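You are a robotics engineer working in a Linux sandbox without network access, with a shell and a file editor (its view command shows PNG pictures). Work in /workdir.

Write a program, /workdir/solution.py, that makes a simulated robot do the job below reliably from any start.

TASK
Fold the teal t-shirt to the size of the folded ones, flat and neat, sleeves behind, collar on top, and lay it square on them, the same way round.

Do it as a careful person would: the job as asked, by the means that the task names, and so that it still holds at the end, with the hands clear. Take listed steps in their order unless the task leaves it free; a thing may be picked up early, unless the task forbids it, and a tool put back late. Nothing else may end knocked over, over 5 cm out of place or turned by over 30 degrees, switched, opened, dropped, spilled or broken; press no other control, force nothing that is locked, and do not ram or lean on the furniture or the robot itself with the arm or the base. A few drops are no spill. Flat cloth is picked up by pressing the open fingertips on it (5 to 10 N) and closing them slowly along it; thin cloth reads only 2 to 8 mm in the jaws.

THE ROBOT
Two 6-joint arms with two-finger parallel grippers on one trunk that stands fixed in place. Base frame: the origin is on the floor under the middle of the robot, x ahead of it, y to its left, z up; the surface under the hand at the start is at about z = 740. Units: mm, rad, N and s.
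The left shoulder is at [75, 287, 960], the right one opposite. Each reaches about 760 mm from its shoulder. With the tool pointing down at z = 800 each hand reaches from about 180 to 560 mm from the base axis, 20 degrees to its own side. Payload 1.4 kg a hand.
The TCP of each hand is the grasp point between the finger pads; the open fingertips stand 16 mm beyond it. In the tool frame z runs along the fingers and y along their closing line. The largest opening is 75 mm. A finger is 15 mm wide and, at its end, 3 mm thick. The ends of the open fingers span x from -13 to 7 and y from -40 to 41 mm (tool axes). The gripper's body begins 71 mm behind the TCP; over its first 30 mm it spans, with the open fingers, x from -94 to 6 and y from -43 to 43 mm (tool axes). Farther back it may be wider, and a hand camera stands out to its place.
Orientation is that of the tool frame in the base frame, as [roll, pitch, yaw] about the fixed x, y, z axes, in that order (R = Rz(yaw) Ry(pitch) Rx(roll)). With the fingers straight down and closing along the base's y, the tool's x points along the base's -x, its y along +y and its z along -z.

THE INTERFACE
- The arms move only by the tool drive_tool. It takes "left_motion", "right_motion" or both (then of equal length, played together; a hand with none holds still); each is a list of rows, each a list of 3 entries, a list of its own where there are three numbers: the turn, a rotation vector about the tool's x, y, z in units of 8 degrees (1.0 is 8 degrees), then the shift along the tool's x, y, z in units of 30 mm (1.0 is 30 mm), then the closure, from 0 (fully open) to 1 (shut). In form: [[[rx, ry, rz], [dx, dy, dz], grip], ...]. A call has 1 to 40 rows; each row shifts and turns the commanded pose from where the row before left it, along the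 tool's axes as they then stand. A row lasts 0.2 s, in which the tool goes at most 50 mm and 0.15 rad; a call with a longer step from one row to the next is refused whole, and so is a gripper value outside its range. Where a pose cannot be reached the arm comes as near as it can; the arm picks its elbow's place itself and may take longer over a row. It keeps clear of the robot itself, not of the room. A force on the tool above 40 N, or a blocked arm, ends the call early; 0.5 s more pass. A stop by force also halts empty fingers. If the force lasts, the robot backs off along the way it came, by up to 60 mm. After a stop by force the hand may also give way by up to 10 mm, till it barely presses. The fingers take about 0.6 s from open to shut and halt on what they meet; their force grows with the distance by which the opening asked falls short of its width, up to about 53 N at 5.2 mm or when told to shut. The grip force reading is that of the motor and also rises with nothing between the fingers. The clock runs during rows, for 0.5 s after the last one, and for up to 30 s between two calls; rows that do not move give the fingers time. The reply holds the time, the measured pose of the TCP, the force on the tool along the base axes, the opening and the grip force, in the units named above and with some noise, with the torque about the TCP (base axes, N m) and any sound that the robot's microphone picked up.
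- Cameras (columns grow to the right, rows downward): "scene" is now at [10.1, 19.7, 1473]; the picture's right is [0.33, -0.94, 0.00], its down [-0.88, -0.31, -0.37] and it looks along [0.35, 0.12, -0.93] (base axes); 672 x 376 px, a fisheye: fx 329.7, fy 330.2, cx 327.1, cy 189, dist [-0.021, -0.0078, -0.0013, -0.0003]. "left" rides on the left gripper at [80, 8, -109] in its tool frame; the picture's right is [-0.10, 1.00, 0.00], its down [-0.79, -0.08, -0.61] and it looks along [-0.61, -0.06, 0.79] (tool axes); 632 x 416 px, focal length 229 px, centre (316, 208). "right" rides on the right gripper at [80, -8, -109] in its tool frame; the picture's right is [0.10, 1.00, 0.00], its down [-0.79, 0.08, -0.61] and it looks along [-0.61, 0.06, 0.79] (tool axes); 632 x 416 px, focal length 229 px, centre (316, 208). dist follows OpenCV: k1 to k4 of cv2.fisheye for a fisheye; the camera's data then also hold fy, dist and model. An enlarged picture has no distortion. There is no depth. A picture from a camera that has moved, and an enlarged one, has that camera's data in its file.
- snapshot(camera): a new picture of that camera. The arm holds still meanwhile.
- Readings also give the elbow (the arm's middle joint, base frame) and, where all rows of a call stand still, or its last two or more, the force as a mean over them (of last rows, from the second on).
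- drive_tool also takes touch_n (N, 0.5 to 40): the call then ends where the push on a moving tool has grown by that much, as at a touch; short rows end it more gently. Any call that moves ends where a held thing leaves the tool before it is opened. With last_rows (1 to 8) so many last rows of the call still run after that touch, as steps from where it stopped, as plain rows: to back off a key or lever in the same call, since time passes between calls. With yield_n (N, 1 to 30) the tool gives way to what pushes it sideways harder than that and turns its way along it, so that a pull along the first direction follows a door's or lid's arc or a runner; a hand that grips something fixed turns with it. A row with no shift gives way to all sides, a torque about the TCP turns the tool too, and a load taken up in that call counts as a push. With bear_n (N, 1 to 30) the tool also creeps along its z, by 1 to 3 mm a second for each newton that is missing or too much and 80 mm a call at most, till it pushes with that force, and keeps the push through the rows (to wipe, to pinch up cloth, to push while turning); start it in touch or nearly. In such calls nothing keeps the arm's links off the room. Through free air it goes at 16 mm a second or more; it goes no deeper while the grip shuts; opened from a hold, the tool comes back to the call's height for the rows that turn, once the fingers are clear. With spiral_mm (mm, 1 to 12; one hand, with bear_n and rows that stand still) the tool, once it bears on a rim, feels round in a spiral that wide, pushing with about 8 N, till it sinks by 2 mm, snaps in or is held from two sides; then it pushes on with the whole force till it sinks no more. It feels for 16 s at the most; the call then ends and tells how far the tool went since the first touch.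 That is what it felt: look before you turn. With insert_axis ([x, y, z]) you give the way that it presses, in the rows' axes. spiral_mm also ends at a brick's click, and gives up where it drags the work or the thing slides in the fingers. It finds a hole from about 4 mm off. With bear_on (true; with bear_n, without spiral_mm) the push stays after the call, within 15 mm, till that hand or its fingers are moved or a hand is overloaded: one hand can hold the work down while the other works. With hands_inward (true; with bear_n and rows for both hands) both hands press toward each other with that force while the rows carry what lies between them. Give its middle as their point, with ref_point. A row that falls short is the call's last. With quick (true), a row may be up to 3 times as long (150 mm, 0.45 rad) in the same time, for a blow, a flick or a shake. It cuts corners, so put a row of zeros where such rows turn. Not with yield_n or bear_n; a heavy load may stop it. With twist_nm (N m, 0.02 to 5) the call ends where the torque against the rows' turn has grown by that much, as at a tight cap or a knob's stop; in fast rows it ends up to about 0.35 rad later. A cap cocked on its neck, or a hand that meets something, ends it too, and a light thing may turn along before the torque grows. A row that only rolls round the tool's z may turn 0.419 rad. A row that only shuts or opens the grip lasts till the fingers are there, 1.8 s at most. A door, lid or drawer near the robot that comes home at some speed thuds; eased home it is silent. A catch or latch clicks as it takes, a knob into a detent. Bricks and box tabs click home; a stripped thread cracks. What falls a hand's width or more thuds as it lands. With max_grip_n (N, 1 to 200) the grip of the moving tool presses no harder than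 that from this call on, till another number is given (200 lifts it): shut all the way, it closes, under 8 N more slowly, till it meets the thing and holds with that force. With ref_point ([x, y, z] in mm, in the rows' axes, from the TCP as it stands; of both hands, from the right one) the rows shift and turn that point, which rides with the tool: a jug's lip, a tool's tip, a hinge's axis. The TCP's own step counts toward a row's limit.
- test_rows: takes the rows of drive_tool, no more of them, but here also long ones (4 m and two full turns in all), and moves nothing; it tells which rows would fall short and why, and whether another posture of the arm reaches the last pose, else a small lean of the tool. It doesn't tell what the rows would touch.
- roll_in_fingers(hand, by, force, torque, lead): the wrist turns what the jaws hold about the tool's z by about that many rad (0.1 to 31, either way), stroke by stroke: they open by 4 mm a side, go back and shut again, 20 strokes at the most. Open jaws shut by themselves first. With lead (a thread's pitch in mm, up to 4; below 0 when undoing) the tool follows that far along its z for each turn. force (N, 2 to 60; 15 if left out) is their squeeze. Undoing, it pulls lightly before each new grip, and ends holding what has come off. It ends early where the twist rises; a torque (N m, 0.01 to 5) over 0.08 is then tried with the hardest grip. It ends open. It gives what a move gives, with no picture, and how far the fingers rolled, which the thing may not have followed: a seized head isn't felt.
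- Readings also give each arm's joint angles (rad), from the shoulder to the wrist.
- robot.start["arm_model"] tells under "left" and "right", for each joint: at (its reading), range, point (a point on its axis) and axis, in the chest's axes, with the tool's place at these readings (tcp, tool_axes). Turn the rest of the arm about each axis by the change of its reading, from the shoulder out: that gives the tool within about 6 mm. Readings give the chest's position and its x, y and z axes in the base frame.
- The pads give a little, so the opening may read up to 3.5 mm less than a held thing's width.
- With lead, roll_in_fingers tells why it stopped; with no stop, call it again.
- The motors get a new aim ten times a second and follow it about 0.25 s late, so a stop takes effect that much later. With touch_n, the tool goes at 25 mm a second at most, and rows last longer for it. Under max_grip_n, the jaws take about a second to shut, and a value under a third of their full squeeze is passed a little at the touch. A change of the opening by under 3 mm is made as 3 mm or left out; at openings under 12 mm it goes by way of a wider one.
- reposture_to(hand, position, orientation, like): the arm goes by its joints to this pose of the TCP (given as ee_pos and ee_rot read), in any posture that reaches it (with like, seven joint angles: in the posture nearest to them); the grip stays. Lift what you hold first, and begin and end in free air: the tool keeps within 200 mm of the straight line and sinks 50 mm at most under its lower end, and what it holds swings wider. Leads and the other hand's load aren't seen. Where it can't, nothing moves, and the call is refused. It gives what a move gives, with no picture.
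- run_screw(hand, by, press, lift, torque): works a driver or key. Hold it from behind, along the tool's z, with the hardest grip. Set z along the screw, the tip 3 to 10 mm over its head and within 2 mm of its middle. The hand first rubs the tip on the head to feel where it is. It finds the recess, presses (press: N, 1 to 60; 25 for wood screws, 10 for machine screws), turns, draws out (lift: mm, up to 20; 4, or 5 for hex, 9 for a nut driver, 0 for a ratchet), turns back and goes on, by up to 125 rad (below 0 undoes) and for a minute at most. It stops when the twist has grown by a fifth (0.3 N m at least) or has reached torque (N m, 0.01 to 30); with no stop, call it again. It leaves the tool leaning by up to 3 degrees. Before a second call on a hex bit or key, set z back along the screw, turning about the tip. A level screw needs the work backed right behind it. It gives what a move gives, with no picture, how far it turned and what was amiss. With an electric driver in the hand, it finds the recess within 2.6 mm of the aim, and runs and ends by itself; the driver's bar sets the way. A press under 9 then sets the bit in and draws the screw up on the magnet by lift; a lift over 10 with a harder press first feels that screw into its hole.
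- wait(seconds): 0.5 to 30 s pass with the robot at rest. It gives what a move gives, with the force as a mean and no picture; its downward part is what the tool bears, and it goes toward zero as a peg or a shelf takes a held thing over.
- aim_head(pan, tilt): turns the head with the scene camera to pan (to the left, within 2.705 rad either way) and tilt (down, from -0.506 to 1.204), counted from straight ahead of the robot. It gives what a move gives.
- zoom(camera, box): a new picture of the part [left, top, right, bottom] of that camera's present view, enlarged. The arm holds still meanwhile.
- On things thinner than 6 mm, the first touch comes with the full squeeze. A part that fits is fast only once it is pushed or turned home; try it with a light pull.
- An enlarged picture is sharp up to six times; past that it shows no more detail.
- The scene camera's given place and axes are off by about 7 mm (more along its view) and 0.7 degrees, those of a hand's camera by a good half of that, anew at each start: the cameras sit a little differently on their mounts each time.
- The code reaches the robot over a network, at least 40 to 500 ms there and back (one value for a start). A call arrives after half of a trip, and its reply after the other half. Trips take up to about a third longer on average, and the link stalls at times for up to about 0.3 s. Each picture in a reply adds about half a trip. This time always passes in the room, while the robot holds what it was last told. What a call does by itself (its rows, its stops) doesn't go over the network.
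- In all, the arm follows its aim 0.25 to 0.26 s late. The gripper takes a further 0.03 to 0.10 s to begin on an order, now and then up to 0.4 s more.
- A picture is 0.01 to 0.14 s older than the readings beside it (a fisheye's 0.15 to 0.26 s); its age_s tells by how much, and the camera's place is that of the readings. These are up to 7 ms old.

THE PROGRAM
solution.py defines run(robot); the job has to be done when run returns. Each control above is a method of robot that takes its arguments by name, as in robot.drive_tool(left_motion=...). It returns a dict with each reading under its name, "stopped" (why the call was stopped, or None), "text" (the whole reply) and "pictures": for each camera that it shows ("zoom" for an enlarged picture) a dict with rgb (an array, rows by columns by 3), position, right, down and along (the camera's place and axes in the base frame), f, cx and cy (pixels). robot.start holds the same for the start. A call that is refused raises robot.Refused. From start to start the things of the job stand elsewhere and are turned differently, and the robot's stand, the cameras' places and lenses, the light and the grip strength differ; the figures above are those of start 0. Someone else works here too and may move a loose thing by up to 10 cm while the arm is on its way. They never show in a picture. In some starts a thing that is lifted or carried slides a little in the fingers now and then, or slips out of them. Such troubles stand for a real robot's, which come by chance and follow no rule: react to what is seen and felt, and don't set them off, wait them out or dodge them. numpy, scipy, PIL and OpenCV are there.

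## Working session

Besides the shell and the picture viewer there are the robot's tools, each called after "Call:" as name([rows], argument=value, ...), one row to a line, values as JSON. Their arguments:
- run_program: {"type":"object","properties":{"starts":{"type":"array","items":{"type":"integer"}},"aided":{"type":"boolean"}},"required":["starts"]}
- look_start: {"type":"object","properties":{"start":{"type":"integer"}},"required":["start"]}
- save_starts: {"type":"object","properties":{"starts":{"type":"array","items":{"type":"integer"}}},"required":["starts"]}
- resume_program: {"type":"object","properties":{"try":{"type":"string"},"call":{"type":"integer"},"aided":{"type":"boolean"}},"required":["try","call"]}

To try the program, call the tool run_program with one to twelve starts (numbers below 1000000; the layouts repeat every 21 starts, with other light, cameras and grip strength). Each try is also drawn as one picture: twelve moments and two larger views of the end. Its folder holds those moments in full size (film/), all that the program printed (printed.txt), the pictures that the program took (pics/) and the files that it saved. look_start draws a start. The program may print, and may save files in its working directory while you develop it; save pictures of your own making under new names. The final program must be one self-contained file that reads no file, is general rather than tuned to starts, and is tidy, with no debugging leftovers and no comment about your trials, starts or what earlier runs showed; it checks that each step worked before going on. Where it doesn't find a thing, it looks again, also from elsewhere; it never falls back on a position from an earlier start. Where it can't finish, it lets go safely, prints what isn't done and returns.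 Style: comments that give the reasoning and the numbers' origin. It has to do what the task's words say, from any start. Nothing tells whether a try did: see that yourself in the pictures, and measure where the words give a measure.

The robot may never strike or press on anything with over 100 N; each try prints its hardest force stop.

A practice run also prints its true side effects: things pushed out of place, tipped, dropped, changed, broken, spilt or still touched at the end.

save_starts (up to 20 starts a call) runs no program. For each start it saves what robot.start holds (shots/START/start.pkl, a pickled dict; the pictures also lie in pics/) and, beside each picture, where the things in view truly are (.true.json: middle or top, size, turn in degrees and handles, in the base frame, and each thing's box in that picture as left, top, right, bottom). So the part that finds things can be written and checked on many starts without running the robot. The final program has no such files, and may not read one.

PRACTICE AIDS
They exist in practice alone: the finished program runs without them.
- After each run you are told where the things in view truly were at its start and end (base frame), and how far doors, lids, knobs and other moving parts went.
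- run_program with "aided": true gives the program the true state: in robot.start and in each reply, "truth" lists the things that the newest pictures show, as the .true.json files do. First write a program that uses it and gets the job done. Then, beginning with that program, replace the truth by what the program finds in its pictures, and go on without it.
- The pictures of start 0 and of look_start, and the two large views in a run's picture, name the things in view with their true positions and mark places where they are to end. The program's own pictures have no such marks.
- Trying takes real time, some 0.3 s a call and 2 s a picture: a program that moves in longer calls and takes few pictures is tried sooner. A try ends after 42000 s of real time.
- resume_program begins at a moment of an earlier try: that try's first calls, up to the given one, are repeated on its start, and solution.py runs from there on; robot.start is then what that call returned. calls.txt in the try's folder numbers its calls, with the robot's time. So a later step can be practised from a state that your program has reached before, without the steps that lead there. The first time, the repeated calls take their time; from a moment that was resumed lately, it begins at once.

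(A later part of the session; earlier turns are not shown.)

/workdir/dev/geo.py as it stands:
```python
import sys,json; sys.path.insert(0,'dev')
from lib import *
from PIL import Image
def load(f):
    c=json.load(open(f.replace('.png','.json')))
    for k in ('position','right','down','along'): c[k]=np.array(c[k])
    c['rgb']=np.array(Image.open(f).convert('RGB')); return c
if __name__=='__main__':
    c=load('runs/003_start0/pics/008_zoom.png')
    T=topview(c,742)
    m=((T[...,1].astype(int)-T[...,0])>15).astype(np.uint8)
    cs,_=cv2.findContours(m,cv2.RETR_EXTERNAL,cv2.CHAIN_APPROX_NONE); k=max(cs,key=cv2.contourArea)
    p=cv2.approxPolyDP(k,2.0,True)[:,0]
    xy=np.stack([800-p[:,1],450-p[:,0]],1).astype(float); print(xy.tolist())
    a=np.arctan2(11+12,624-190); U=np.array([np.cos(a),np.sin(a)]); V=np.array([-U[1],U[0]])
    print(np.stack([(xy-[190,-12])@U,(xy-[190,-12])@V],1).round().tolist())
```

```bash
cd /workdir && sed -n 420,800p dev/final.py
```

```text
        rim = found[0]
        self.points, self.clear = map_points(rim), clear[rim[:, 1], rim[:, 0]]
        mask = cv2.fillPoly(np.zeros_like(mask), [rim], 1)
        outside, inside = (cv2.distanceTransform(m, cv2.DIST_L2, 5) for m in (1 - mask, mask))
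        self.field = ndimage.gaussian_filter(outside - inside, 1.5)
        spots = map_points(yellow_spots(top_view(camera, self.heights[1])))
        self.sun = spots[self.distance(spots) < -40][:1]  # empty while the back is up

    def distance(self, points):
        """From the edge; negative inside."""
        where = [points[:, 0] - MAP_X[0], points[:, 1] - MAP_Y[0]]
        return ndimage.map_coordinates(self.field, where, order=1, mode='nearest')

    def across(self, frame, u):
        """v of the right and of the left edge at u."""
        uv = frame.local(self.points)
        row = uv[abs(uv[:, 0] - u) < 8, 1]
        if not len(row):
            raise Again("the shirt doesn't lie as this step needs it")
        return np.array([row.min(), row.max()])


def find_pile(camera):
    """The frame and the (length, width) of the white shirt on top of the pile, or None."""
    view = cv2.GaussianBlur(top_view(camera, PILE_TOP - 9), (5, 5), 0).astype(np.float32) + 1
    red, blueness = view[..., 0], view[..., 2] / view[..., 0]
    table = red > .75 * np.percentile(red[red > 5], 90)
    white = (blueness > 1.11 * np.median(blueness[table])) & (red > .55 * np.median(red[table]))
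    best, best_fill = None, .8  # the robot's white arms don't fill a rectangle of that size
    for rim in rims(morph(morph(white, cv2.MORPH_CLOSE, 5), cv2.MORPH_OPEN, 15), 15000):
        frame = box_frame(map_points(rim))
        size = np.ptp(frame.local(map_points(rim)), axis=0)
        fill = cv2.contourArea(rim) / size.prod()
        if 150 < size.min() and size.max() < 290 and fill > best_fill:
            # The white patch lacks the rounded, shaded rim (6 mm) and is 1.5 degrees askew.
            best, best_fill = (Frame(frame.origin, frame.angle - 1.5), size + 12), fill
    return best


def register(camera, tip, outline, bias):
    """A hand's bias: what lays the shirt's edge, as its camera sees it, onto the outline.

    Gives None if the two don't match.
    """
    mask, clear = teal_mask(camera['rgb'])
    # Seen from low down, the sun's rays may touch the edge. Their border isn't the shirt's.
    clear &= morph(morph(yellow_mask(camera['rgb']), cv2.MORPH_OPEN, 2), cv2.MORPH_DILATE, 13) == 0
    edge = np.vstack([np.zeros((0, 2), int), *rims(mask, 200)])
    in_picture = (edge > 2).all(1) & (edge < np.array(mask.shape[::-1]) - 3).all(1)
    rays = sightlines(camera, edge[in_picture & clear[edge[:, 1], edge[:, 0]]][::3])

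    def cast(x, rays, z):
        turn = rotmat(x[3:])
        eye, rays = tip + turn @ (camera['position'] - tip) + x[:3], rays @ turn.T
        reach = (z - eye[2]) / np.minimum(rays[:, 2], -.05)
        return eye + rays * reach[:, None], reach, -rays[:, 2]

    x = np.concatenate([bias[0], rotvec(bias[1])])
    ground, reach, steep = cast(x, rays, outline.heights[0])
    use = (ground[:, 0] > PLATE_X + 38) & (steep > .15)  # the map ends behind the plate
    if use.sum() < 30:
        return None
    # A pixel covers more of the table the farther off it is and the flatter it is seen.
    blur = (reach / camera['f'] + np.ptp(outline.heights) / 8) / np.maximum(steep, .1)
    rays, sigma = rays[use], .7 + blur[use]

    def gaps(x):
        return np.minimum(*(outline.distance(cast(x, rays, z)[0]) for z in outline.heights)) / sigma

    # A strip's long, straight edges say little about u. The sun does.
    suns = sightlines(camera, yellow_spots(camera['rgb']))
    if len(outline.sun):
        off = cast(x, suns, outline.heights[1])[0][:, :2] - outline.sun
        suns = suns[np.linalg.norm(off, axis=1) < 60]
    suns = suns[:len(outline.sun)]

    def residuals(x, weights):
        sun = (cast(x, suns, outline.heights[1])[0][:, :2] - outline.sun[:len(suns)]) / [1.5, 7]
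        return np.concatenate([gaps(x) * weights, sun.ravel(), (x - [0, 0, 3, 0, 0, 0]) / spread])

    spread = np.array([15, 15, 5, .05, .05, .05])  # how far the readings are off, mm and rad
    share = np.sqrt(40 / max(len(rays), 120))      # neighbouring pixels err alike
    for scale in (30, 10, 3, 1.5, 1):              # stray points count less and less
        x = least_squares(residuals, x, args=(share / np.hypot(1, gaps(x) / scale),),
                          x_scale=spread, jac='3-point', max_nfev=15).x
    if np.median(abs(gaps(x))) > 1.2 or np.hypot(*x[:2]) > 50:
        return None
    return x[:3], rotmat(x[3:])


def flat_frame(outline, side, half_width):
    """The frame at the middle of the hem, found from the side seam on the left (1) or right (-1)."""
    p = outline.points
    corner = p[np.argmax(p @ [-1, side])]
    d = p - corner
    seam = p[(15 < d[:, 0]) & (d[:, 0] < 200) & (abs(d[:, 1]) < 70)]  # up to below the sleeve
    if len(seam) < 100:
        raise Again("the shirt's side seam isn't found")
    dx, dy, x, y = cv2.fitLine(seam.astype(np.float32), cv2.DIST_HUBER, 0, .01, .01).ravel()
    frame = Frame((x, y), np.degrees(np.arctan(dy / dx)))
    return Frame(frame.at(frame.local(corner)[0], -side * half_width), frame.angle)


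def strip_frame(outline):
    """The frame at the middle of the strip's collar end, along its middle line."""
    frame = box_frame(outline.points)
    for _ in range(2):
        u = frame.local(outline.points)[:, 0]
        us = np.linspace(u.min() + 30, u.max() - 60, 12)
        slope, v = siegelslopes([outline.across(frame, u).mean() for u in us], us)
        frame = Frame(frame.at(0, v), frame.angle + np.degrees(slope))
    return Frame(frame.at(frame.local(outline.points)[:, 0].max(), 0), frame.angle)


def packet_frame(outline, pile, length, width):
    """The frame at the middle of the folded shirt, while the hands hide its near end and left edge.

    A box with round corners is fitted to what shows of the collar end. The shoulders lie 13 mm
    short of the collar's points.
    """
    uv = pile.local(outline.points[outline.clear])
    top = uv[:, 0].max()
    uv = uv[uv[:, 0] > top - .55 * length][::2]  # nearer, the cloth rises to the hands
    shoulders, radius = length / 2 - 13, 20

    def gaps(x):
        u, v = Frame(x[:2], x[2]).local(uv).T
        out = np.array([u - shoulders, abs(v) - x[3]]) + radius
        gap = np.hypot(*np.maximum(out, 0)) + np.minimum(out.max(0), 0) - radius
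        return np.append(gap, np.full(12, (x[3] - width / 2) / 2))

    x = [top - length / 2, uv[:, 1].min() + width / 2, 0, width / 2]
    least = [-np.inf] * 3 + [width / 2 - 4]  # an arm over the edge must not pass for the edge
    for scale in (12, 5):
        x = least_squares(gaps, x, loss='cauchy', f_scale=scale, bounds=(least, np.inf)).x
    return Frame(pile.at(*x[:2]), pile.angle + x[2])


# ---------------------------------------------------------------------------------- the job

HEAD_POSES = ((0., 1.1), (-.3, 1.1), (.3, 1.))  # pan and tilt; the first shows the whole table
FLARE = 20.  # the strip comes to lie this much wider at the shoulders once it has hung
# At the waist the jaws close along the strip. Their pitch keeps the two grippers apart; the left
# one needs more, since both cameras stand out to the left.
WAIST_PITCH = {'left': 34, 'right': -15}
SPREAD = 10.  # each hand aims this much farther out than it came down, to keep the fold taut
LOOSE_ROLL = (1, 1, .1)  # a hanging shirt doesn't mind how far the hands point ahead
LEVEL = (5, 1, 30)       # both fingertips have to touch


class Job:
    def __init__(self, robot):
        self.arms = Arms(robot)
        self.scene = self.shirt = None          # the head camera's picture; the shirt's outline
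        self.pile = self.pile_size = None
        self.home = None                        # the frame at the pile's far edge, before it is moved
        self.plate_x = None                     # the plate's edge on the map
        self.hem_x = None                       # the nearest that the hem may lie to the robot
        self.half_width = self.strip_width = None
        self.on_pile = False
        self.wary = True                        # whether to begin anew if the shirt seems moved

    # ------------------------------------------------------------------------------ looking

    def look(self, z, thickness, xs=(190, 780), ys=(-360, 440)):
        """Finds the shirt's outline in an enlarged picture of that part of the table."""
        corners = project(self.scene, [(x, y, z) for x in xs for y in ys])
        last = np.array(self.scene['rgb'].shape[1::-1]) - 1
        box = [int(k) for k in (*np.maximum(corners.min(0), 0), *np.minimum(corners.max(0), last))]
        camera = self.arms.call('zoom', camera='scene', box=box)['pictures']['zoom']
        self.shirt = Outline(camera, z, thickness)
        return self.shirt

    def look_on_pile(self):
        x, y, _ = self.pile.origin
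        return self.look(PACKET, 2, (x - 190, x + 190), (y - 190, y + 190))

    def see_pile(self):
        """Finds the pile; if it isn't seen, with the head turned elsewhere."""
        for pose in (None, *HEAD_POSES[1:], HEAD_POSES[0]):
            if pose:
                self.arms.call('aim_head', pan=pose[0], tilt=pose[1])
            self.scene = self.arms.call('snapshot', camera='scene')['pictures']['scene']
            found = find_pile(self.scene)
            if found:
                self.pile, self.pile_size = found
                return
        raise Trouble("the pile of folded shirts isn't found")

    def survey(self):
        """Finds the pile and the shirt, and how near the shirt may lie."""
        self.arms.park()
        for pan, tilt in HEAD_POSES:
            self.arms.call('aim_head', pan=pan, tilt=tilt)
            self.see_pile()
            try:
                shirt = self.look(CLOTH - 1, 2)
                break
            except Again:
                continue
        else:
            raise Trouble("the teal shirt isn't found")
        frame = flat_frame(shirt, 1, 0)
        self.half_width = np.mean([np.ptp(shirt.across(frame, u)) for u in (50, 100, 150)]) / 2 - 1
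        length = np.ptp(frame.local(shirt.points)[:, 0])
        below_sleeves = np.ptp(shirt.across(frame, .4 * length)) < 2.2 * self.half_width
        at_sleeves = np.ptp(shirt.across(frame, .75 * length)) > 2.5 * self.half_width
        if len(shirt.sun) or not (below_sleeves and at_sleeves):
            raise Trouble("the shirt doesn't lie flat on its front with the hem toward the robot")
        # The dark plate's edge tells how far the map is off in x. From 41 mm beyond it the hem is
        # in view and within a hand's reach; lying farther off, the shoulders would be out of reach.
        near = abs(MAP_X - PLATE_X) < 16
        view = top_view(self.scene, PLATE_Z)[near][:, abs(MAP_Y) < 200].max(2)
        edge = MAP_X[near][np.argmax(np.diff(np.median(view, axis=1)))] + .5
        self.plate_x = PLATE_X + 1.1 * (edge - PLATE_X)
        self.hem_x = self.plate_x + 41

    def sight(self, h):
        """Ties a hand that hovers over the shirt to the map."""
        arms = self.arms
        camera = arms.call('snapshot', camera=h)['pictures'][h]
        bias = register(camera, arms.reading(h)[0], self.shirt, arms.bias[h])
        if bias:
            arms.bias[h] = bias
        elif self.wary:
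            raise Again("the shirt isn't where it was seen")

    # ------------------------------------------------------------------------------ handling

    def slide(self, h, point, z, yaw, shift, turn, force):
        """Presses the open fingertips on a thing and slides it; it follows about 10 mm late."""
        arms = self.arms
        shift = shift * (1 + 10 / max(np.linalg.norm(shift), 10))
        arms.travel({h: (np.array([*point[:2], z + 40]), (yaw, 0, 0), 75)})
        arms.must(arms.plan({h: [(np.array([*point[:2], z + 12]), (yaw, 0, 0), 75)]}, LEVEL), step=20)
        arms.stay({h: [75] * 6}, bear_n=force)
        start = arms.planned(h)[0]
        way = [(start + shift * t, (yaw + turn * t, 0, 0), 75)
               for t in fractions(1 + max(np.linalg.norm(shift) / 9, abs(turn) / 2))]
        arms.drive(arms.plan({h: way}, LEVEL), bear_n=force)
        tip, axes = arms.planned(h)
        arms.drive({h: [(tip + 45 * UP, axes, 75)]}, step=20)
        arms.park([h])

    def pinch(self, spots, z, opening, force, good, least):
        """Pinches up the cloth. spots: hand -> (point, angles, direction farther onto the cloth).

        A pinch that reads under good is tried again, 5 mm farther in and a little harder; at the
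        last try least will do. Gives where the fingers came down.
        """
        arms = self.arms
        todo, landed = list(spots), {}
        for h in todo:
            arms.forget_tilt(h)
        for attempt, enough in enumerate((good, (good + least) / 2, least)):
            tips = {h: np.array([*spots[h][0][:2], z]) + 5 * attempt * spots[h][2] for h in todo}
            over = {h: tips[h] + 55 * UP for h in todo}
            arms.travel({h: (over[h], arms.feasible(h, over[h], spots[h][1], (5, 1, 3)), opening)
                         for h in todo})
            low = {}
            for h in todo:
                if not attempt:  # after a try the cloth no longer matches its outline
                    self.sight(h)
                # The last 14 mm are crept along the fingers, which may lean.
                axes = attitude(*arms.feasible(h, tips[h] + 14 * UP, spots[h][1], LEVEL))
                low[h] = [(tips[h] + 14 * UP - 8 * axes[:, 2] * [1, 1, 0], axes, opening)]
            arms.must(low, step=20)
            arms.settle(low, LEVEL, mask=(1, 1, 0))
            arms.stay({h: [opening] * 6 for h in todo}, bear_n=force + attempt)
            landed.update({h: arms.actual(h)[0] for h in todo})
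            # At 3.3 mm a row the cloth buckles up between the fingertips and doesn't slip.
            steps = {h: [*np.arange(opening - 3.3, 0, -3.3), 0, 0, 0] for h in todo}
            for _ in range(4):
                if arms.stay(steps, bear_n=force + attempt):
                    break
                # A stop takes the push off the cloth: build it up again before the jaws go on.
                steps = {h: [arms.width(h) * (arms.width(h) > 9)] * 5
                         + [*np.arange(arms.width(h) - 4, 9, -4), 0, 0] for h in todo}
            for h in todo:
                arms.touched(h, z)
            todo = [h for h in todo if not enough <= arms.width(h) < 14]
            if not todo:
                return landed
            arms.must({h: [(arms.planned(h)[0] + UP * rise, arms.planned(h)[1], w)
                           for rise, w in ((8, 0), (16, opening), (30, opening))] for h in todo})
        raise Again('the fingers get no hold of the cloth')

    def check_hold(self):
        if not all(map(self.arms.holds, HANDS)):
            raise Again('the cloth has slipped out of the fingers')

    def let_go(self, trail=np.zeros(3)):
        """Lowers what is held, drawing it out along trail so that it lies flat, and clears off."""
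        arms = self.arms
        floor = PILE_TOP + 35 if self.on_pile else CLOTH + 15
        ways = {}
        for h in filter(arms.holds, HANDS):
            tip, axes = arms.actual(h)
            drop = max(tip[2] - floor, 0)
            ways[h] = [(tip + (trail - UP) * drop * t, angles(axes), 0) for t in fractions(6)]
        if ways:
            arms.drive(arms.plan(ways), step=20)
        arms.stay({h: [30, 30] for h in HANDS})
        for h in HANDS:  # one by one, so that a hand that can't move doesn't hold up the other
            tip, axes = arms.planned(h)
            way = [(tip + t * np.array([0, 25 * SIDE[h], 50]), angles(axes), 30) for t in fractions(3)]
            arms.drive(arms.plan({h: way}))
        arms.park()

    # ------------------------------------------------------------------------------ the long folds

    def crease(self, h):
        """How far from the middle line the first crease is to lie, at that hand's end.

        It rolls outward by 20 mm as it is pinched, let go and hung. At the hem it is 12 mm farther
        in: wide sides don't swing open, and the lower half stays hidden under the upper.
        """
        return self.pile_size[1] / 2 - {'left': 32, 'right': 20}[h]

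    def place_shirt(self):
        """Draws the flat shirt to where both hands reach its right edge."""
        for _ in range(3):
            shirt = self.look(CLOTH - 1, 2)
            frame = flat_frame(shirt, 1, self.half_width)
            x, y, _ = frame.origin
            # The table's near edge may show between the hem and the plate: the colour changes there.
            rows = MAP_X < shirt.points[:, 0].min() - 8
            colour = np.median(shirt.view[rows][:, abs(MAP_Y - y) < 150].astype(float), axis=1) + 1
            other = np.flatnonzero(abs(colour / colour[-1] - 1).max(1) > .15)
            self.hem_x = max(self.hem_x, MAP_X[other.max(initial=0)] + 12)
            if x < self.hem_x + 25 and y > -25:
                return
            shift = np.array([min(self.hem_x - x, 0), max(15 - y, 0), 0])
            # Cloth can only be pulled, so the fingers press near the edge that leads.
            lead = frame.local(frame.origin + shift) / np.linalg.norm(shift)
            point = frame.at(238 + 180 * lead[0], (self.half_width - 31) * lead[1])
            self.slide('left', point, CLOTH, 0, shift, 0, force=7)
        self.look(CLOTH - 1, 2)

    def hold_right_edge(self, frame, near, far, plies):
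        """Pinches the right edge near the hem with the left hand and farther up with the right.

        The jaws close across the edge; near and far are (u, distance from the middle line) of
        their middles. Gives the same for where they came down.
        """
        def pinch(h, u, v):
            # A degree of roll for each ply sets the outer finger on the table, so that it doesn't
            # ride over the edge.
            spot = (frame.at(u, -v), (frame.angle, 0, plies), frame.v)
            landed = self.pinch({h: spot}, TABLE + 2 + plies, opening=40, force=8, good=2., least=1.5)
            return frame.local(landed[h]) * [1, -1]

        arms = self.arms
        held = {'left': pinch('left', *near)}
        # The left hand leans over toward its own side, out of the right arm's way.
        tip, axes = arms.planned('left')
        lean = (frame.angle + 5, 5, -38) - angles(axes)
        arms.must(arms.plan({'left': [(tip + 14 * UP * t, angles(axes) + lean * t, 0)
                                      for t in fractions(4)]}))
        held['right'] = pinch('right', *far)
        return held

    def swing(self, frame, arc, sweep):
        """Drags the held edge to arc(hand, 0), carries it to arc(hand, 1) and lets it go."""
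        arms = self.arms
        wish = {'left': np.array([frame.angle + 5, 5, -38]), 'right': np.array([frame.angle, 0, 10])}
        n = int(max(np.linalg.norm(arc('right', 0) - arms.planned('right')[0]) / 14, 6))
        drag = {}
        for h in HANDS:
            tip, axes = arms.planned(h)
            drag[h] = [(tip + (arc(h, 0) - tip) * [t, t, min(1, 3 * t)],
                        angles(axes) + (wish[h] - angles(axes)) * min(1, n * t / 6), 0)
                       for t in fractions(n)]
        drag = arms.plan(drag)
        over = arms.plan({h: [(arc(h, t), wish[h], 0) for t in fractions(20)] for h in HANDS})
        arms.must(drag)
        arms.settle(drag, tolerance=6, tries=1)
        self.check_hold()
        arms.must(over)
        if not all(map(arms.holds, HANDS)):
            arms.must({h: over[h][::-1] for h in HANDS})  # the other hand takes the fold back
```

```bash
cd /workdir && sed -n 800,1200p dev/final.py; cat dev/hooks.py
```

```text
            arms.must({h: over[h][::-1] for h in HANDS})  # the other hand takes the fold back
            self.check_hold()
        arms.settle(over, tries=1)
        # The opened fingers sink and sweep on to the left, which draws the pinched edge flat.
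        away = {}
        for h in HANDS:
            tip, axes = arms.planned(h)
            moves = [(sweep * frame.v - 12 * UP) * t for t in (0, *np.linspace(.1, 1, 7))]
            moves += [sweep * frame.v + 45 * UP * t for t in (.5, 1)]
            away[h] = [(tip + move, angles(axes), 30) for move in moves]
        away = arms.plan(away)
        for part in (slice(1), slice(1, 8), slice(8, None)):
            arms.drive({h: away[h][part] for h in HANDS})
        arms.park()

    def fold_side(self):
        """Folds the right side in, by its hem and its sleeve."""
        self.place_shirt()
        frame = flat_frame(self.shirt, -1, self.half_width)
        uv = frame.local(self.shirt.points)
        sleeve = uv[uv[:, 1] < uv[:, 1].min() + 3].mean(0)
        # With the jaws' middle 8 mm in, the outer finger comes down on the table and scoops up
        # both plies. The sleeve ends in a point, so there it is more.
        held = self.hold_right_edge(frame, (38, self.half_width - 8),
                                    (sleeve[0] - 8, -sleeve[1] - 15), plies=2)
        # Shutting draws the cloth in to the inner finger, 18 mm. The bend takes up 17 mm.
        start = {h: held[h][1] - 18 for h in HANDS}
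        radius = {h: max(start[h] - self.crease(h) - 17, 8) for h in HANDS}
        # A first pull to the right takes the slack out and keeps the right hand's goal in reach.
        goal = Frame((frame.origin[0], min(frame.origin[1] - 20, 20)), frame.angle)

        def arc(h, t):
            t = .1 + .9 * t
            return goal.at(held[h][0], radius[h] * (1 - np.cos(np.pi * t)) - start[h],
                           CLOTH + 18 + 17 * t + (.85 * radius[h] + 2) * np.sin(np.pi * t))

        self.swing(goal, arc, sweep=70)

    def roll_over(self):
        """Carries the crease over to the left, so that both sides come to lie under the front."""
        shirt = self.look(CLOTH + 1, 6)
        frame = flat_frame(shirt, 1, self.half_width)
        length = frame.local(shirt.points)[:, 0].max()
        us = {'left': 45, 'right': length - 72}  # clear of the hem's and the shoulder's corner
        creases = {h: -shirt.across(frame, us[h])[0] for h in HANDS}
        if any(abs(creases[h] - self.crease(h)) > 35 for h in HANDS):
            raise Trouble("the first side isn't folded in straight")
        held = self.hold_right_edge(frame, *((us[h], creases[h] - 8) for h in HANDS), plies=4)
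        # The strip is to lie between the two hands. It tapers to the hem, which turns it 3 degrees.
        goal = Frame((self.hem_x, -12), -3)

        def arc(h, t):
            # The shirt is first dragged 154 mm to the right, which is as far as the roll brings it
            # back. Every 2 mm that the hands stop short of the crease's place take 1 mm off the
            # strip's width. They run the last quarter low: the first side, which hangs from them,
            # then trails on the cloth and is drawn under flat instead of bunching up.
            crease = held[h][1] + 8
            short = {'left': 42, 'right': 15}[h] + 1.2 * np.clip(creases[h] - self.crease(h), -8, 15)
            v = np.interp(t, (0, 1), (-154 - crease, crease - short))
            z = np.interp(t, (0, .1, .25, .4, .55, .75, .85, 1), (65, 92, 112, 117, 100, 54, 43, 47))
            return goal.at(held[h][0], v, CLOTH + z)

        self.swing(goal, arc, sweep=50)

    def see_strip(self):
        """The strip's frame, after a check of its width and that the front is up."""
        shirt = self.look(CLOTH + 3, 10)
        frame = strip_frame(shirt)
        # A sleeve's tip may peep out; it drops back in once the strip hangs.
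        self.strip_width = np.median([np.ptp(shirt.across(frame, -u)) for u in range(50, 240, 30)])
        if not len(shirt.sun) or abs(self.strip_width + FLARE - self.pile_size[1]) > 40:
            raise Trouble("the shirt isn't rolled over into a strip of the pile's width")
        return frame

    # ------------------------------------------------------------------------------ onto the pile

    def slide_pile(self, goal):
        """Slides the bare pile by its top to the frame that goal(pile) gives."""
        for _ in range(3):
            pile = self.pile
            to = goal(pile)
            shift = to.origin - pile.origin
            if abs(shift[0]) < 12 and abs(shift[1]) < 15:
                return
            # It turns only while it slides, by about a degree in 5 mm, and a little short.
            most = np.linalg.norm(shift) / 5
            turn = np.clip(to.angle - pile.angle, -most, most)
            shift = goal(Frame(pile.origin, pile.angle + turn)).origin - pile.origin
            point = pile.origin + [max(0, 300 - pile.origin[0]), 0, 0]  # clear of the plate
            self.slide('right', point, PILE_TOP, pile.angle, shift, 1.15 * turn, force=9)
            self.see_pile()

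    def fetch_pile(self):
        """Brings the pile within the left hand's reach, beside the strip."""
        self.see_pile()
        self.see_strip()
        length, width = self.pile_size
        # The plate may hide the near end, so the pile's place is noted by the far one.
        self.home = self.home or Frame(self.pile.at(length / 2, 0), self.pile.angle)
        beside_strip = self.shirt.points[:, 1].min() - width / 2 - 18

        def goal(pile):
            # The left hand has to pass the plate at the near end, and to reach 715 mm from its
            # base at most at the far one. Right of y = -330 its wrist meets the robot's body.
            x, y, _ = pile.origin
            to = Frame((max(x, self.hem_x + 140), y), pile.angle)
            hand = to.at(140, 65) - BASE['left']
            reached = max(y - hand[1] - np.sqrt(max(715 ** 2 - hand[0] ** 2, 0)), -330, y)
            return Frame((to.origin[0], min(reached, beside_strip)), np.clip(pile.angle, -4, 6))

        self.slide_pile(goal)

    def lay(self):
        """Lifts the strip by its waist and lays it on the pile, folded in two."""
        arms = self.arms
        self.see_pile()
        pile, strip = self.pile, self.see_strip()
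        # The bend takes 4 mm of the upper half, and the collar's points may stand 5 mm proud.
        upper = self.pile_size[0] + 9
        edges = self.shirt.across(strip, -upper)
        # Some 30 mm in, the fingers take the turned-in sides along: four plies, over 5 mm.
        # Wide jaws gather enough cloth for the fold to hang from.
        inset = {'left': edges[1] - 27, 'right': edges[0] + 29}
        spots = {h: (strip.at(-upper, inset[h]), (strip.angle - 90, WAIST_PITCH[h], 0),
                     -SIDE[h] * strip.v) for h in HANDS}
        landed = self.pinch(spots, CLOTH + 3, opening=68, force=10, good=5., least=2.7)
        left, right = (arms.actual(h)[0] for h in HANDS)
        middle, shut = (left + right) / 2, np.linalg.norm(left - right) / 2
        taut = np.linalg.norm(landed['left'] - landed['right']) / 2 + SPREAD
        # Stretched out to the right, the arms bring the shirt down about 4 mm too far that way.
        aside = strip.local((landed['left'] + landed['right']) / 2)[1] - edges.mean() + 4

        def both(steps):
            """Paths from (middle, direction, half the gap, further outward pitch, roll)."""
            return arms.plan({h: [(Frame(point, angle).at(0, SIDE[h] * gap, point[2]),
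                                   (angle - 90, WAIST_PITCH[h] + SIDE[h] * splay, roll), 0)
                                  for point, angle, gap, splay, roll in steps] for h in HANDS},
                             LOOSE_ROLL)

        # Pitching 20 degrees further out, the fingers hold up the cloth beside them, so that the
        # sides hang straight. The jaws have gathered half their opening from each half.
        hang = upper - 34 + 15
        high = np.array([*middle[:2], PILE_TOP + hang + 30])
        lift = both([(middle + (high - middle) * t, strip.angle, np.interp(t, (0, .3), (shut, taut)),
                      np.interp(t, (.15, .6), (0, 20)), 30 * t) for t in fractions(17)])
        arms.track({h: lift[h][:3] for h in HANDS}, LOOSE_ROLL)  # 50 mm up, it can still be put back
        self.check_hold()
        arms.track({h: lift[h][3:] for h in HANDS}, LOOSE_ROLL, parts=2)
        self.check_hold()

        def laying(t):
            # The ends are set down at the far edge and bend away from the robot. The hands then
            # sink as they come back, and end high enough not to drag the pile along. Rather too
            # far out than too near, since cloth can be pulled into line but not pushed.
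            knots = (0, .14, .27, .52, .78, 1)
            u = np.interp(t, knots, (30, 24, 4, -56, -122, -178)) + self.pile_size[0] / 2
            z = np.interp(t, knots, (hang + 30, hang - 38, hang - 59, hang - 101, 74, 40))
            return pile.at(u, aside, PILE_TOP + z)

        n = 4 + int(np.linalg.norm(laying(0) - high) / 14)
        carry = both([(high + (laying(0) - high) * t, strip.angle + (pile.angle - strip.angle) * t,
                       taut, 20, 30) for t in fractions(n)])
        arms.track(carry, LOOSE_ROLL, parts=1 + n // 8)
        arms.settle(carry, LOOSE_ROLL, tolerance=4)  # with one hand lower, it would come down askew
        self.check_hold()
        self.on_pile = True
        down = both([(laying(t), pile.angle, taut, 20, np.interp(t, (.3, .9), (30, 10)))
                     for t in fractions(24)])
        arms.track(down, LOOSE_ROLL, parts=4)
        self.align()
        self.release()

    def align(self):
        """Drags the folded shirt into line with the pile. It follows only while it is pulled."""
        arms, pile = self.arms, self.pile
        heights = {h: arms.actual(h)[0][2] for h in HANDS}
        for _ in range(2):
            packet = packet_frame(self.look_on_pile(), pile, self.pile_size[0] + 5,
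                                  self.strip_width + FLARE)
            (u, v), skew = pile.local(packet.origin), packet.angle - pile.angle
            # So little of it shows that 3 mm and 5 degrees of what is measured may be wrong.
            aside, skew = v - np.clip(v, -3, 3), skew - np.clip(skew, -5, 5)
            off = abs(aside) + 2 * abs(skew)  # at its ends, 115 mm out, a degree is 2 mm
            if u < 7 and off < 5:
                return
            pull = np.clip(max(u - 2, off / 2), 0, max(u + 6, 0))
            goal = Frame(packet.origin - pull * pile.u - aside * pile.v, packet.angle - skew)
            turn = rotmat(-np.radians(skew) * UP)
            ends, moves = {}, {}
            for h in HANDS:
                (tip, axes), (aim, aim_axes) = arms.actual(h), arms.planned(h)
                end = goal.at(*packet.local(tip), heights[h])
                ends[h], moves[h] = [(end, turn @ axes, 0)], [(end + aim - tip, turn @ aim_axes, 0)]
            if not arms.drive(moves, step=6):
                return
            arms.settle(ends, tolerance=4, tries=1)

    def release(self):
        """Sets the fold down and draws the opened fingers out of it, sideways and up."""
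        arms, pile = self.arms, self.pile
        arms.drive({h: [(arms.planned(h)[0] - 6 * (UP + pile.u), arms.planned(h)[1], opening)
                        for opening in (0, 10, 20, 28)] for h in HANDS})
        away = {}
        for h in HANDS:
            tip, axes = arms.planned(h)
            moves = [(SIDE[h] * 40 * pile.v + 30 * UP) * t for t in fractions(4)]
            away[h] = [(tip + move, angles(axes), 28) for move in (*moves, moves[-1] + 50 * UP)]
        arms.drive(arms.plan(away, LOOSE_ROLL))
        arms.park()

    # ------------------------------------------------------------------------------ the pile's return

    def push_pile(self, from_left, shift, turn):
        """Pushes the pile on its left side or its far end, down at the table, under the shirt.

        The two spread fingertips keep it from turning.
        """
        arms, pile, h = self.arms, self.pile, 'right'
        distance = np.linalg.norm(shift)
        way = shift / distance
        length, width = self.pile_size

        def pose(s):
            # The fingers lean, so that the gripper stays off the shirt. The lowest of the pile
            # stands out by up to 9 mm.
            frame = Frame(pile.origin + way * s, pile.angle + turn * np.clip(s / distance, 0, 1))
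            if from_left:
                back, wish, opening = (width / 2 + 9) / (way @ frame.v), (frame.angle + 90, -10, 0), 75
            else:
                back, wish, opening = (length / 2 + 7) / (way @ frame.u), (frame.angle, -20, 0), 60
            return frame.origin + way * back + TABLE * UP, wish, opening

        arms.forget_tilt(h)
        start, wish, opening = pose(-45)  # beyond what the hand's reading may be off
        arms.travel({h: (start + 90 * UP, wish, opening)})
        low = arms.plan({h: [(start + 18 * UP, wish, opening)]}, (10, 1, 3))
        arms.must(low, step=20)
        arms.settle(low, (10, 1, 3), tolerance=5, tries=1, mask=(1, 1, 0))
        arms.stay({h: [opening] * 10}, bear_n=4)
        arms.touched(h, TABLE)
        # Besides what it lags already, the hand trails its aim by about 15 mm as it pushes.
        lead = arms.planned(h)[0] - arms.actual(h)[0]
        stroke = [pose(-45 + (distance + 60) * t) for t in fractions(7 + distance // 9)]
        stroke = [(tip + lead, *rest) for tip, *rest in stroke]
        arms.drive(arms.plan({h: stroke}, (10, 1, 3)), bear_n=3)
        back = arms.planned(h)[0] - 35 * way
        arms.must(arms.plan({h: [(back + z * UP, *pose(distance)[1:]) for z in (12, 90)]}), step=25)
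        arms.park([h])

    def return_pile(self):
        """Puts the pile back; tells whether it is within 40 mm of its place (50 are allowed)."""
        if self.home is None:
            return True
        home = Frame(self.home.at(-self.pile_size[0] / 2, 0), self.home.angle)
        if not self.on_pile:
            self.see_pile()
            self.slide_pile(lambda pile: home)
        # The shirt may stand out at the near end and must not touch the robot. So a pile that lay
        # close to the plate is left up to 25 mm farther out.
        clear = self.plate_x + self.pile_size[0] / 2 + 35
        goal = home.origin + [np.clip(clear - home.origin[0], 0, 25), 0, 0]
        for _ in range(4 * self.on_pile):
            pile = self.pile
            u, v = pile.local(goal)
            if np.linalg.norm(pile.origin - home.origin) < 30 or min(u, v) > -14:
                break
            # A push may go 12 degrees off square and turn the pile by a degree in 15 mm.
            from_left, far = v < u, -min(u, v)
            u, v = np.clip([u, v], [-far, -.22 * far][::-1 if from_left else 1], .22 * far)
            shift = pile.at(u, v) - pile.origin
            turn = np.clip(home.angle - pile.angle, -far / 15, far / 15)
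            # The shirt hides the pile now, so the shirt tells how far the pile has gone.
            before = box_frame(self.look_on_pile().points)
            self.push_pile(from_left, shift, turn)
            self.pile = Frame(pile.origin + shift, pile.angle + turn)
            after = box_frame(self.look_on_pile().points)
            self.pile = Frame(after.at(*before.local(pile.origin)),
                              pile.angle + after.angle - before.angle)
        return np.linalg.norm(self.pile.origin - home.origin) < 40

    # ------------------------------------------------------------------------------ the whole

    def faults(self):
        """What the head camera shows to be amiss with the shirt on the pile."""
        shirt = self.look_on_pile()
        uv = self.pile.local(shirt.points)
        edges = np.array([-uv.min(0), uv.max(0)]) - self.pile_size / 2
        oversize = edges.sum(0)
        print(f'Folded to {np.ptp(uv, axis=0).round()} mm on a pile of {self.pile_size.round()} mm;'
              f' near, right, far and left edge stand out by {edges.ravel().round()} mm.')
        found = {"the shirt's front isn't on top": not len(shirt.sun),
                 "the shirt isn't within 25 mm of the pile's size": abs(oversize).max() > 25,
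                 "the shirt isn't within 25 mm of the pile's edges": abs(edges).max() > 25}
        return [fault for fault, there in found.items() if there]

    def attempt(self, step, trail):
        """Does a step, up to three times. Each step looks afresh at how things lie."""
        for tries_left in (2, 1, 0):
            self.wary = tries_left > 0
            try:
                return step()
            except Again as why:
                if self.on_pile or not tries_left:
                    raise
                print(f'Beginning a step anew: {why}.')
                self.let_go(np.array(trail))


def run(robot):
    job = Job(robot)
    to_right, to_robot = (0, -1, 0), (-.5, 0, 0)
    steps = [('find the shirt and the pile', job.survey, to_right),
             ('fold in the first side', job.fold_side, to_right),
             ('fold under the second side', job.roll_over, to_right),
             ('bring the pile within reach', job.fetch_pile, to_right),
             ('fold the shirt in half onto the pile', job.lay, to_robot)]
    undone = []
    for k, (_, step, trail) in enumerate(steps):
        try:
            job.attempt(step, trail)
        except Trouble as why:
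            undone.append(f"{', '.join(name for name, _, _ in steps[k:])} ({why})")
            break
    try:
        if undone:
            job.let_go()
        else:
            undone += job.faults()
        if not job.attempt(job.return_pile, to_right):
            undone.append("the pile isn't back in its place")
    except Trouble as why:
        undone.append(f'tidying up ({why})')
    print('Not done: ' + '; '.join(undone) + '.' if undone else 'Done.')


# ---- development hooks
import builtins, inspect, os, time
np.set_printoptions(precision=1, suppress=True, linewidth=170)
START = int(os.getcwd().rsplit('start', 1)[1]) if 'start' in os.getcwd() and os.getcwd()[-1].isdigit() else 0
def log(*a):
    with open('log.txt', 'a') as f: builtins.print(*a, file=f)
def print(*a):
    log(*a); builtins.print(*a)
def caller(skip=('call', 'drive', 'must', 'stay', 'look', 'look_on_pile', 'hook', 'track', 'travel', 'caller', 'show')):
    f = inspect.currentframe()
    while f.f_code.co_name in skip or f.f_code.co_name[0] == '<': f = f.f_back
    return f.f_code.co_name
def show(a, tag, hs=HANDS):
    f = lambda v: ','.join(f'{x:.0f}' for x in v)
    o = f"[{a.n} t={a.state['clock']:.0f}] {tag}"
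    for h in hs:
        T, R = a.actual(h); P, S = a.planned(h)
        o += f" | {h[0]} {f(T)} a{f(angles(R))} e{f(T-P)} F{f(a.state[h+'_contact_force'])} w{a.width(h)}"
    log(o)
def wrap(owner, name, after):
    old = owner[name] if isinstance(owner, dict) else getattr(owner, name)
    def hook(*a, **k):
        r = old(*a, **k); after(r, *a, **k); return r
    owner.__setitem__(name, hook) if isinstance(owner, dict) else setattr(owner, name, hook)
def on_call(r, a, name, **k):
    a.n = getattr(a, 'n', 0) + 1
    if name == 'zoom': log('PIC', caller(('call', 'look', 'look_on_pile', 'hook', 'caller', 'on_call')))
    if name == 'drive_tool':
        std = ('clock', 'left_', 'right_', 'chest', 'head pan', 'left joints allow', 'right joints allow', 'hardest', 'stops so')
        for l in r['text'].split('\n'):
            if not l.startswith(std): log('    !', l[:220])
def on_drive(r, a, paths, *_, **k):
    show(a, caller(('drive', 'must', 'stay', 'hook', 'track', 'caller', 'on_drive')) + ('*' if 'bear_n' in k else ''), list(paths))
def on_touch(r, a, h, z): show(a, 'PINCH', [h])
def on_reg(r, *a): log('   reg', *((r[0], np.degrees(rotvec(r[1]))) if r else ['FAILED']))
def on_pile(r, j): log('  pile', j.pile.origin, round(j.pile.angle, 1), j.pile_size)
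def on_flat(r, o, side, hw): log('  frame', side, r.origin, round(r.angle, 1), round(hw, 1), 'v', *[o.across(r, u).round() for u in (45, 200, 380)])
def on_strip(r, j): log('  strip', r.origin, round(r.angle, 1), 'v', *[j.shirt.across(r, -u).round() for u in (400, 320, 240, 120, 60)], 'sun', r.local(j.shirt.sun))
def on_packet(r, o, pile, *a): log('  HELD', pile.local(r.origin), round(r.angle - pile.angle, 1))
def on_push(r, j, *a): log('  pushed', *a, 'from', j.pile.origin)
def on_return(r, j): log('  returned', r, j.pile.origin, round(j.pile.angle), 'home', j.home and j.home.at(-j.pile_size[0] / 2, 0))
wrap(Arms, 'call', on_call); wrap(Arms, 'drive', on_drive); wrap(Arms, 'touched', on_touch)
wrap(globals(), 'register', on_reg); wrap(globals(), 'flat_frame', on_flat); wrap(globals(), 'packet_frame', on_packet)
wrap(Job, 'see_pile', on_pile); wrap(Job, 'see_strip', on_strip); wrap(Job, 'push_pile', on_push); wrap(Job, 'return_pile', on_return)
def on_hold(r, j):
    a = j.arms
    if caller(('hook', 'caller', 'on_hold')) != 'lay' or a.actual('left')[0][2] < 950: return
    mid = (a.actual('left')[0] + a.actual('right')[0]) / 2
    uv = project(j.scene, [mid + (x, y, z) for x in (-70, 70) for y in (-150, 150) for z in (10, -250)])
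    a.call('zoom', camera='scene', box=[int(k) for k in (*np.maximum(uv.min(0), 0), *np.minimum(uv.max(0), [671, 375]))])
wrap(Job, 'check_hold', on_hold)
```

View /workdir/runs/042_start771/film.png

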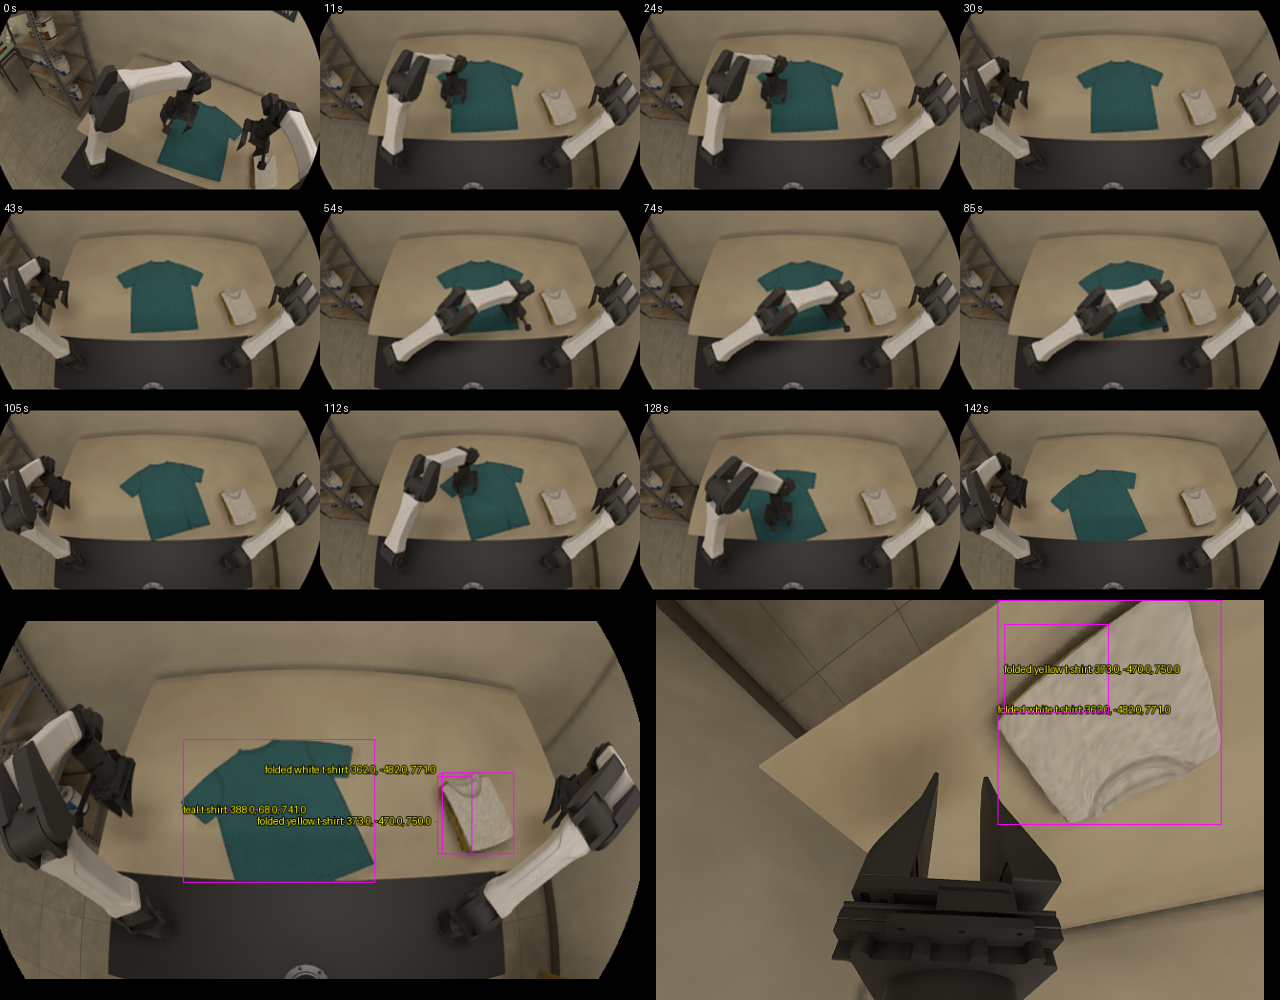

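View /workdir/runs/042_start771/pics/035_left.png

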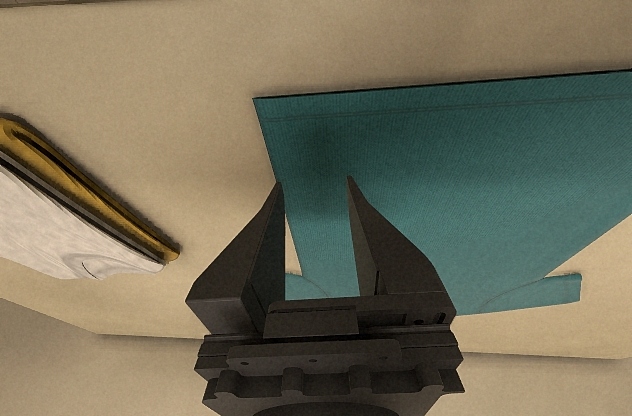

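```bash
cd /workdir && python3 dev/over.py 042 6 0.9 align:0,faults 773,797 && cp pics/sheet.png pics/sheetA.png; python3 dev/stage.py 042 8 0.75 'roll_over,see_strip' 746 '(260,165)'; grep -h Folded runs/042_start*/printed.txt
```

```text
(1188, 1566, 3)
(1167, 1968, 3)
Folded to [238. 175.] mm on a pile of [233. 192.] mm; near, right, far and left edge stand out by [ 10.   6.  -6. -23.] mm.
Folded to [223. 175.] mm on a pile of [225. 184.] mm; near, right, far and left edge stand out by [-9. -9.  7.  0.] mm.
Folded to [225. 185.] mm on a pile of [227. 188.] mm; near, right, far and left edge stand out by [  2.  12.  -4. -15.] mm.
Folded to [235. 194.] mm on a pile of [228. 187.] mm; near, right, far and left edge stand out by [-0. 10.  7. -3.] mm.
Folded to [234. 171.] mm on a pile of [230. 186.] mm; near, right, far and left edge stand out by [ -4.  -5.   9. -11.] mm.
Folded to [222. 147.] mm on a pile of [227. 188.] mm; near, right, far and left edge stand out by [-12.  -3.   6. -37.] mm.
Folded to [224. 167.] mm on a pile of [224. 185.] mm; near, right, far and left edge stand out by [ -9.   2.   8. -20.] mm.
Folded to [217. 197.] mm on a pile of [222. 182.] mm; near, right, far and left edge stand out by [ 3. -6. -8. 21.] mm.
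Folded to [228. 180.] mm on a pile of [225. 186.] mm; near, right, far and left edge stand out by [ 1. -5.  2. -1.] mm.
Folded to [228. 177.] mm on a pile of [231. 188.] mm; near, right, far and left edge stand out by [ -5.  -2.   2. -10.] mm.
Folded to [235. 199.] mm on a pile of [229. 189.] mm; near, right, far and left edge stand out by [-1.  5.  7.  5.] mm.
```

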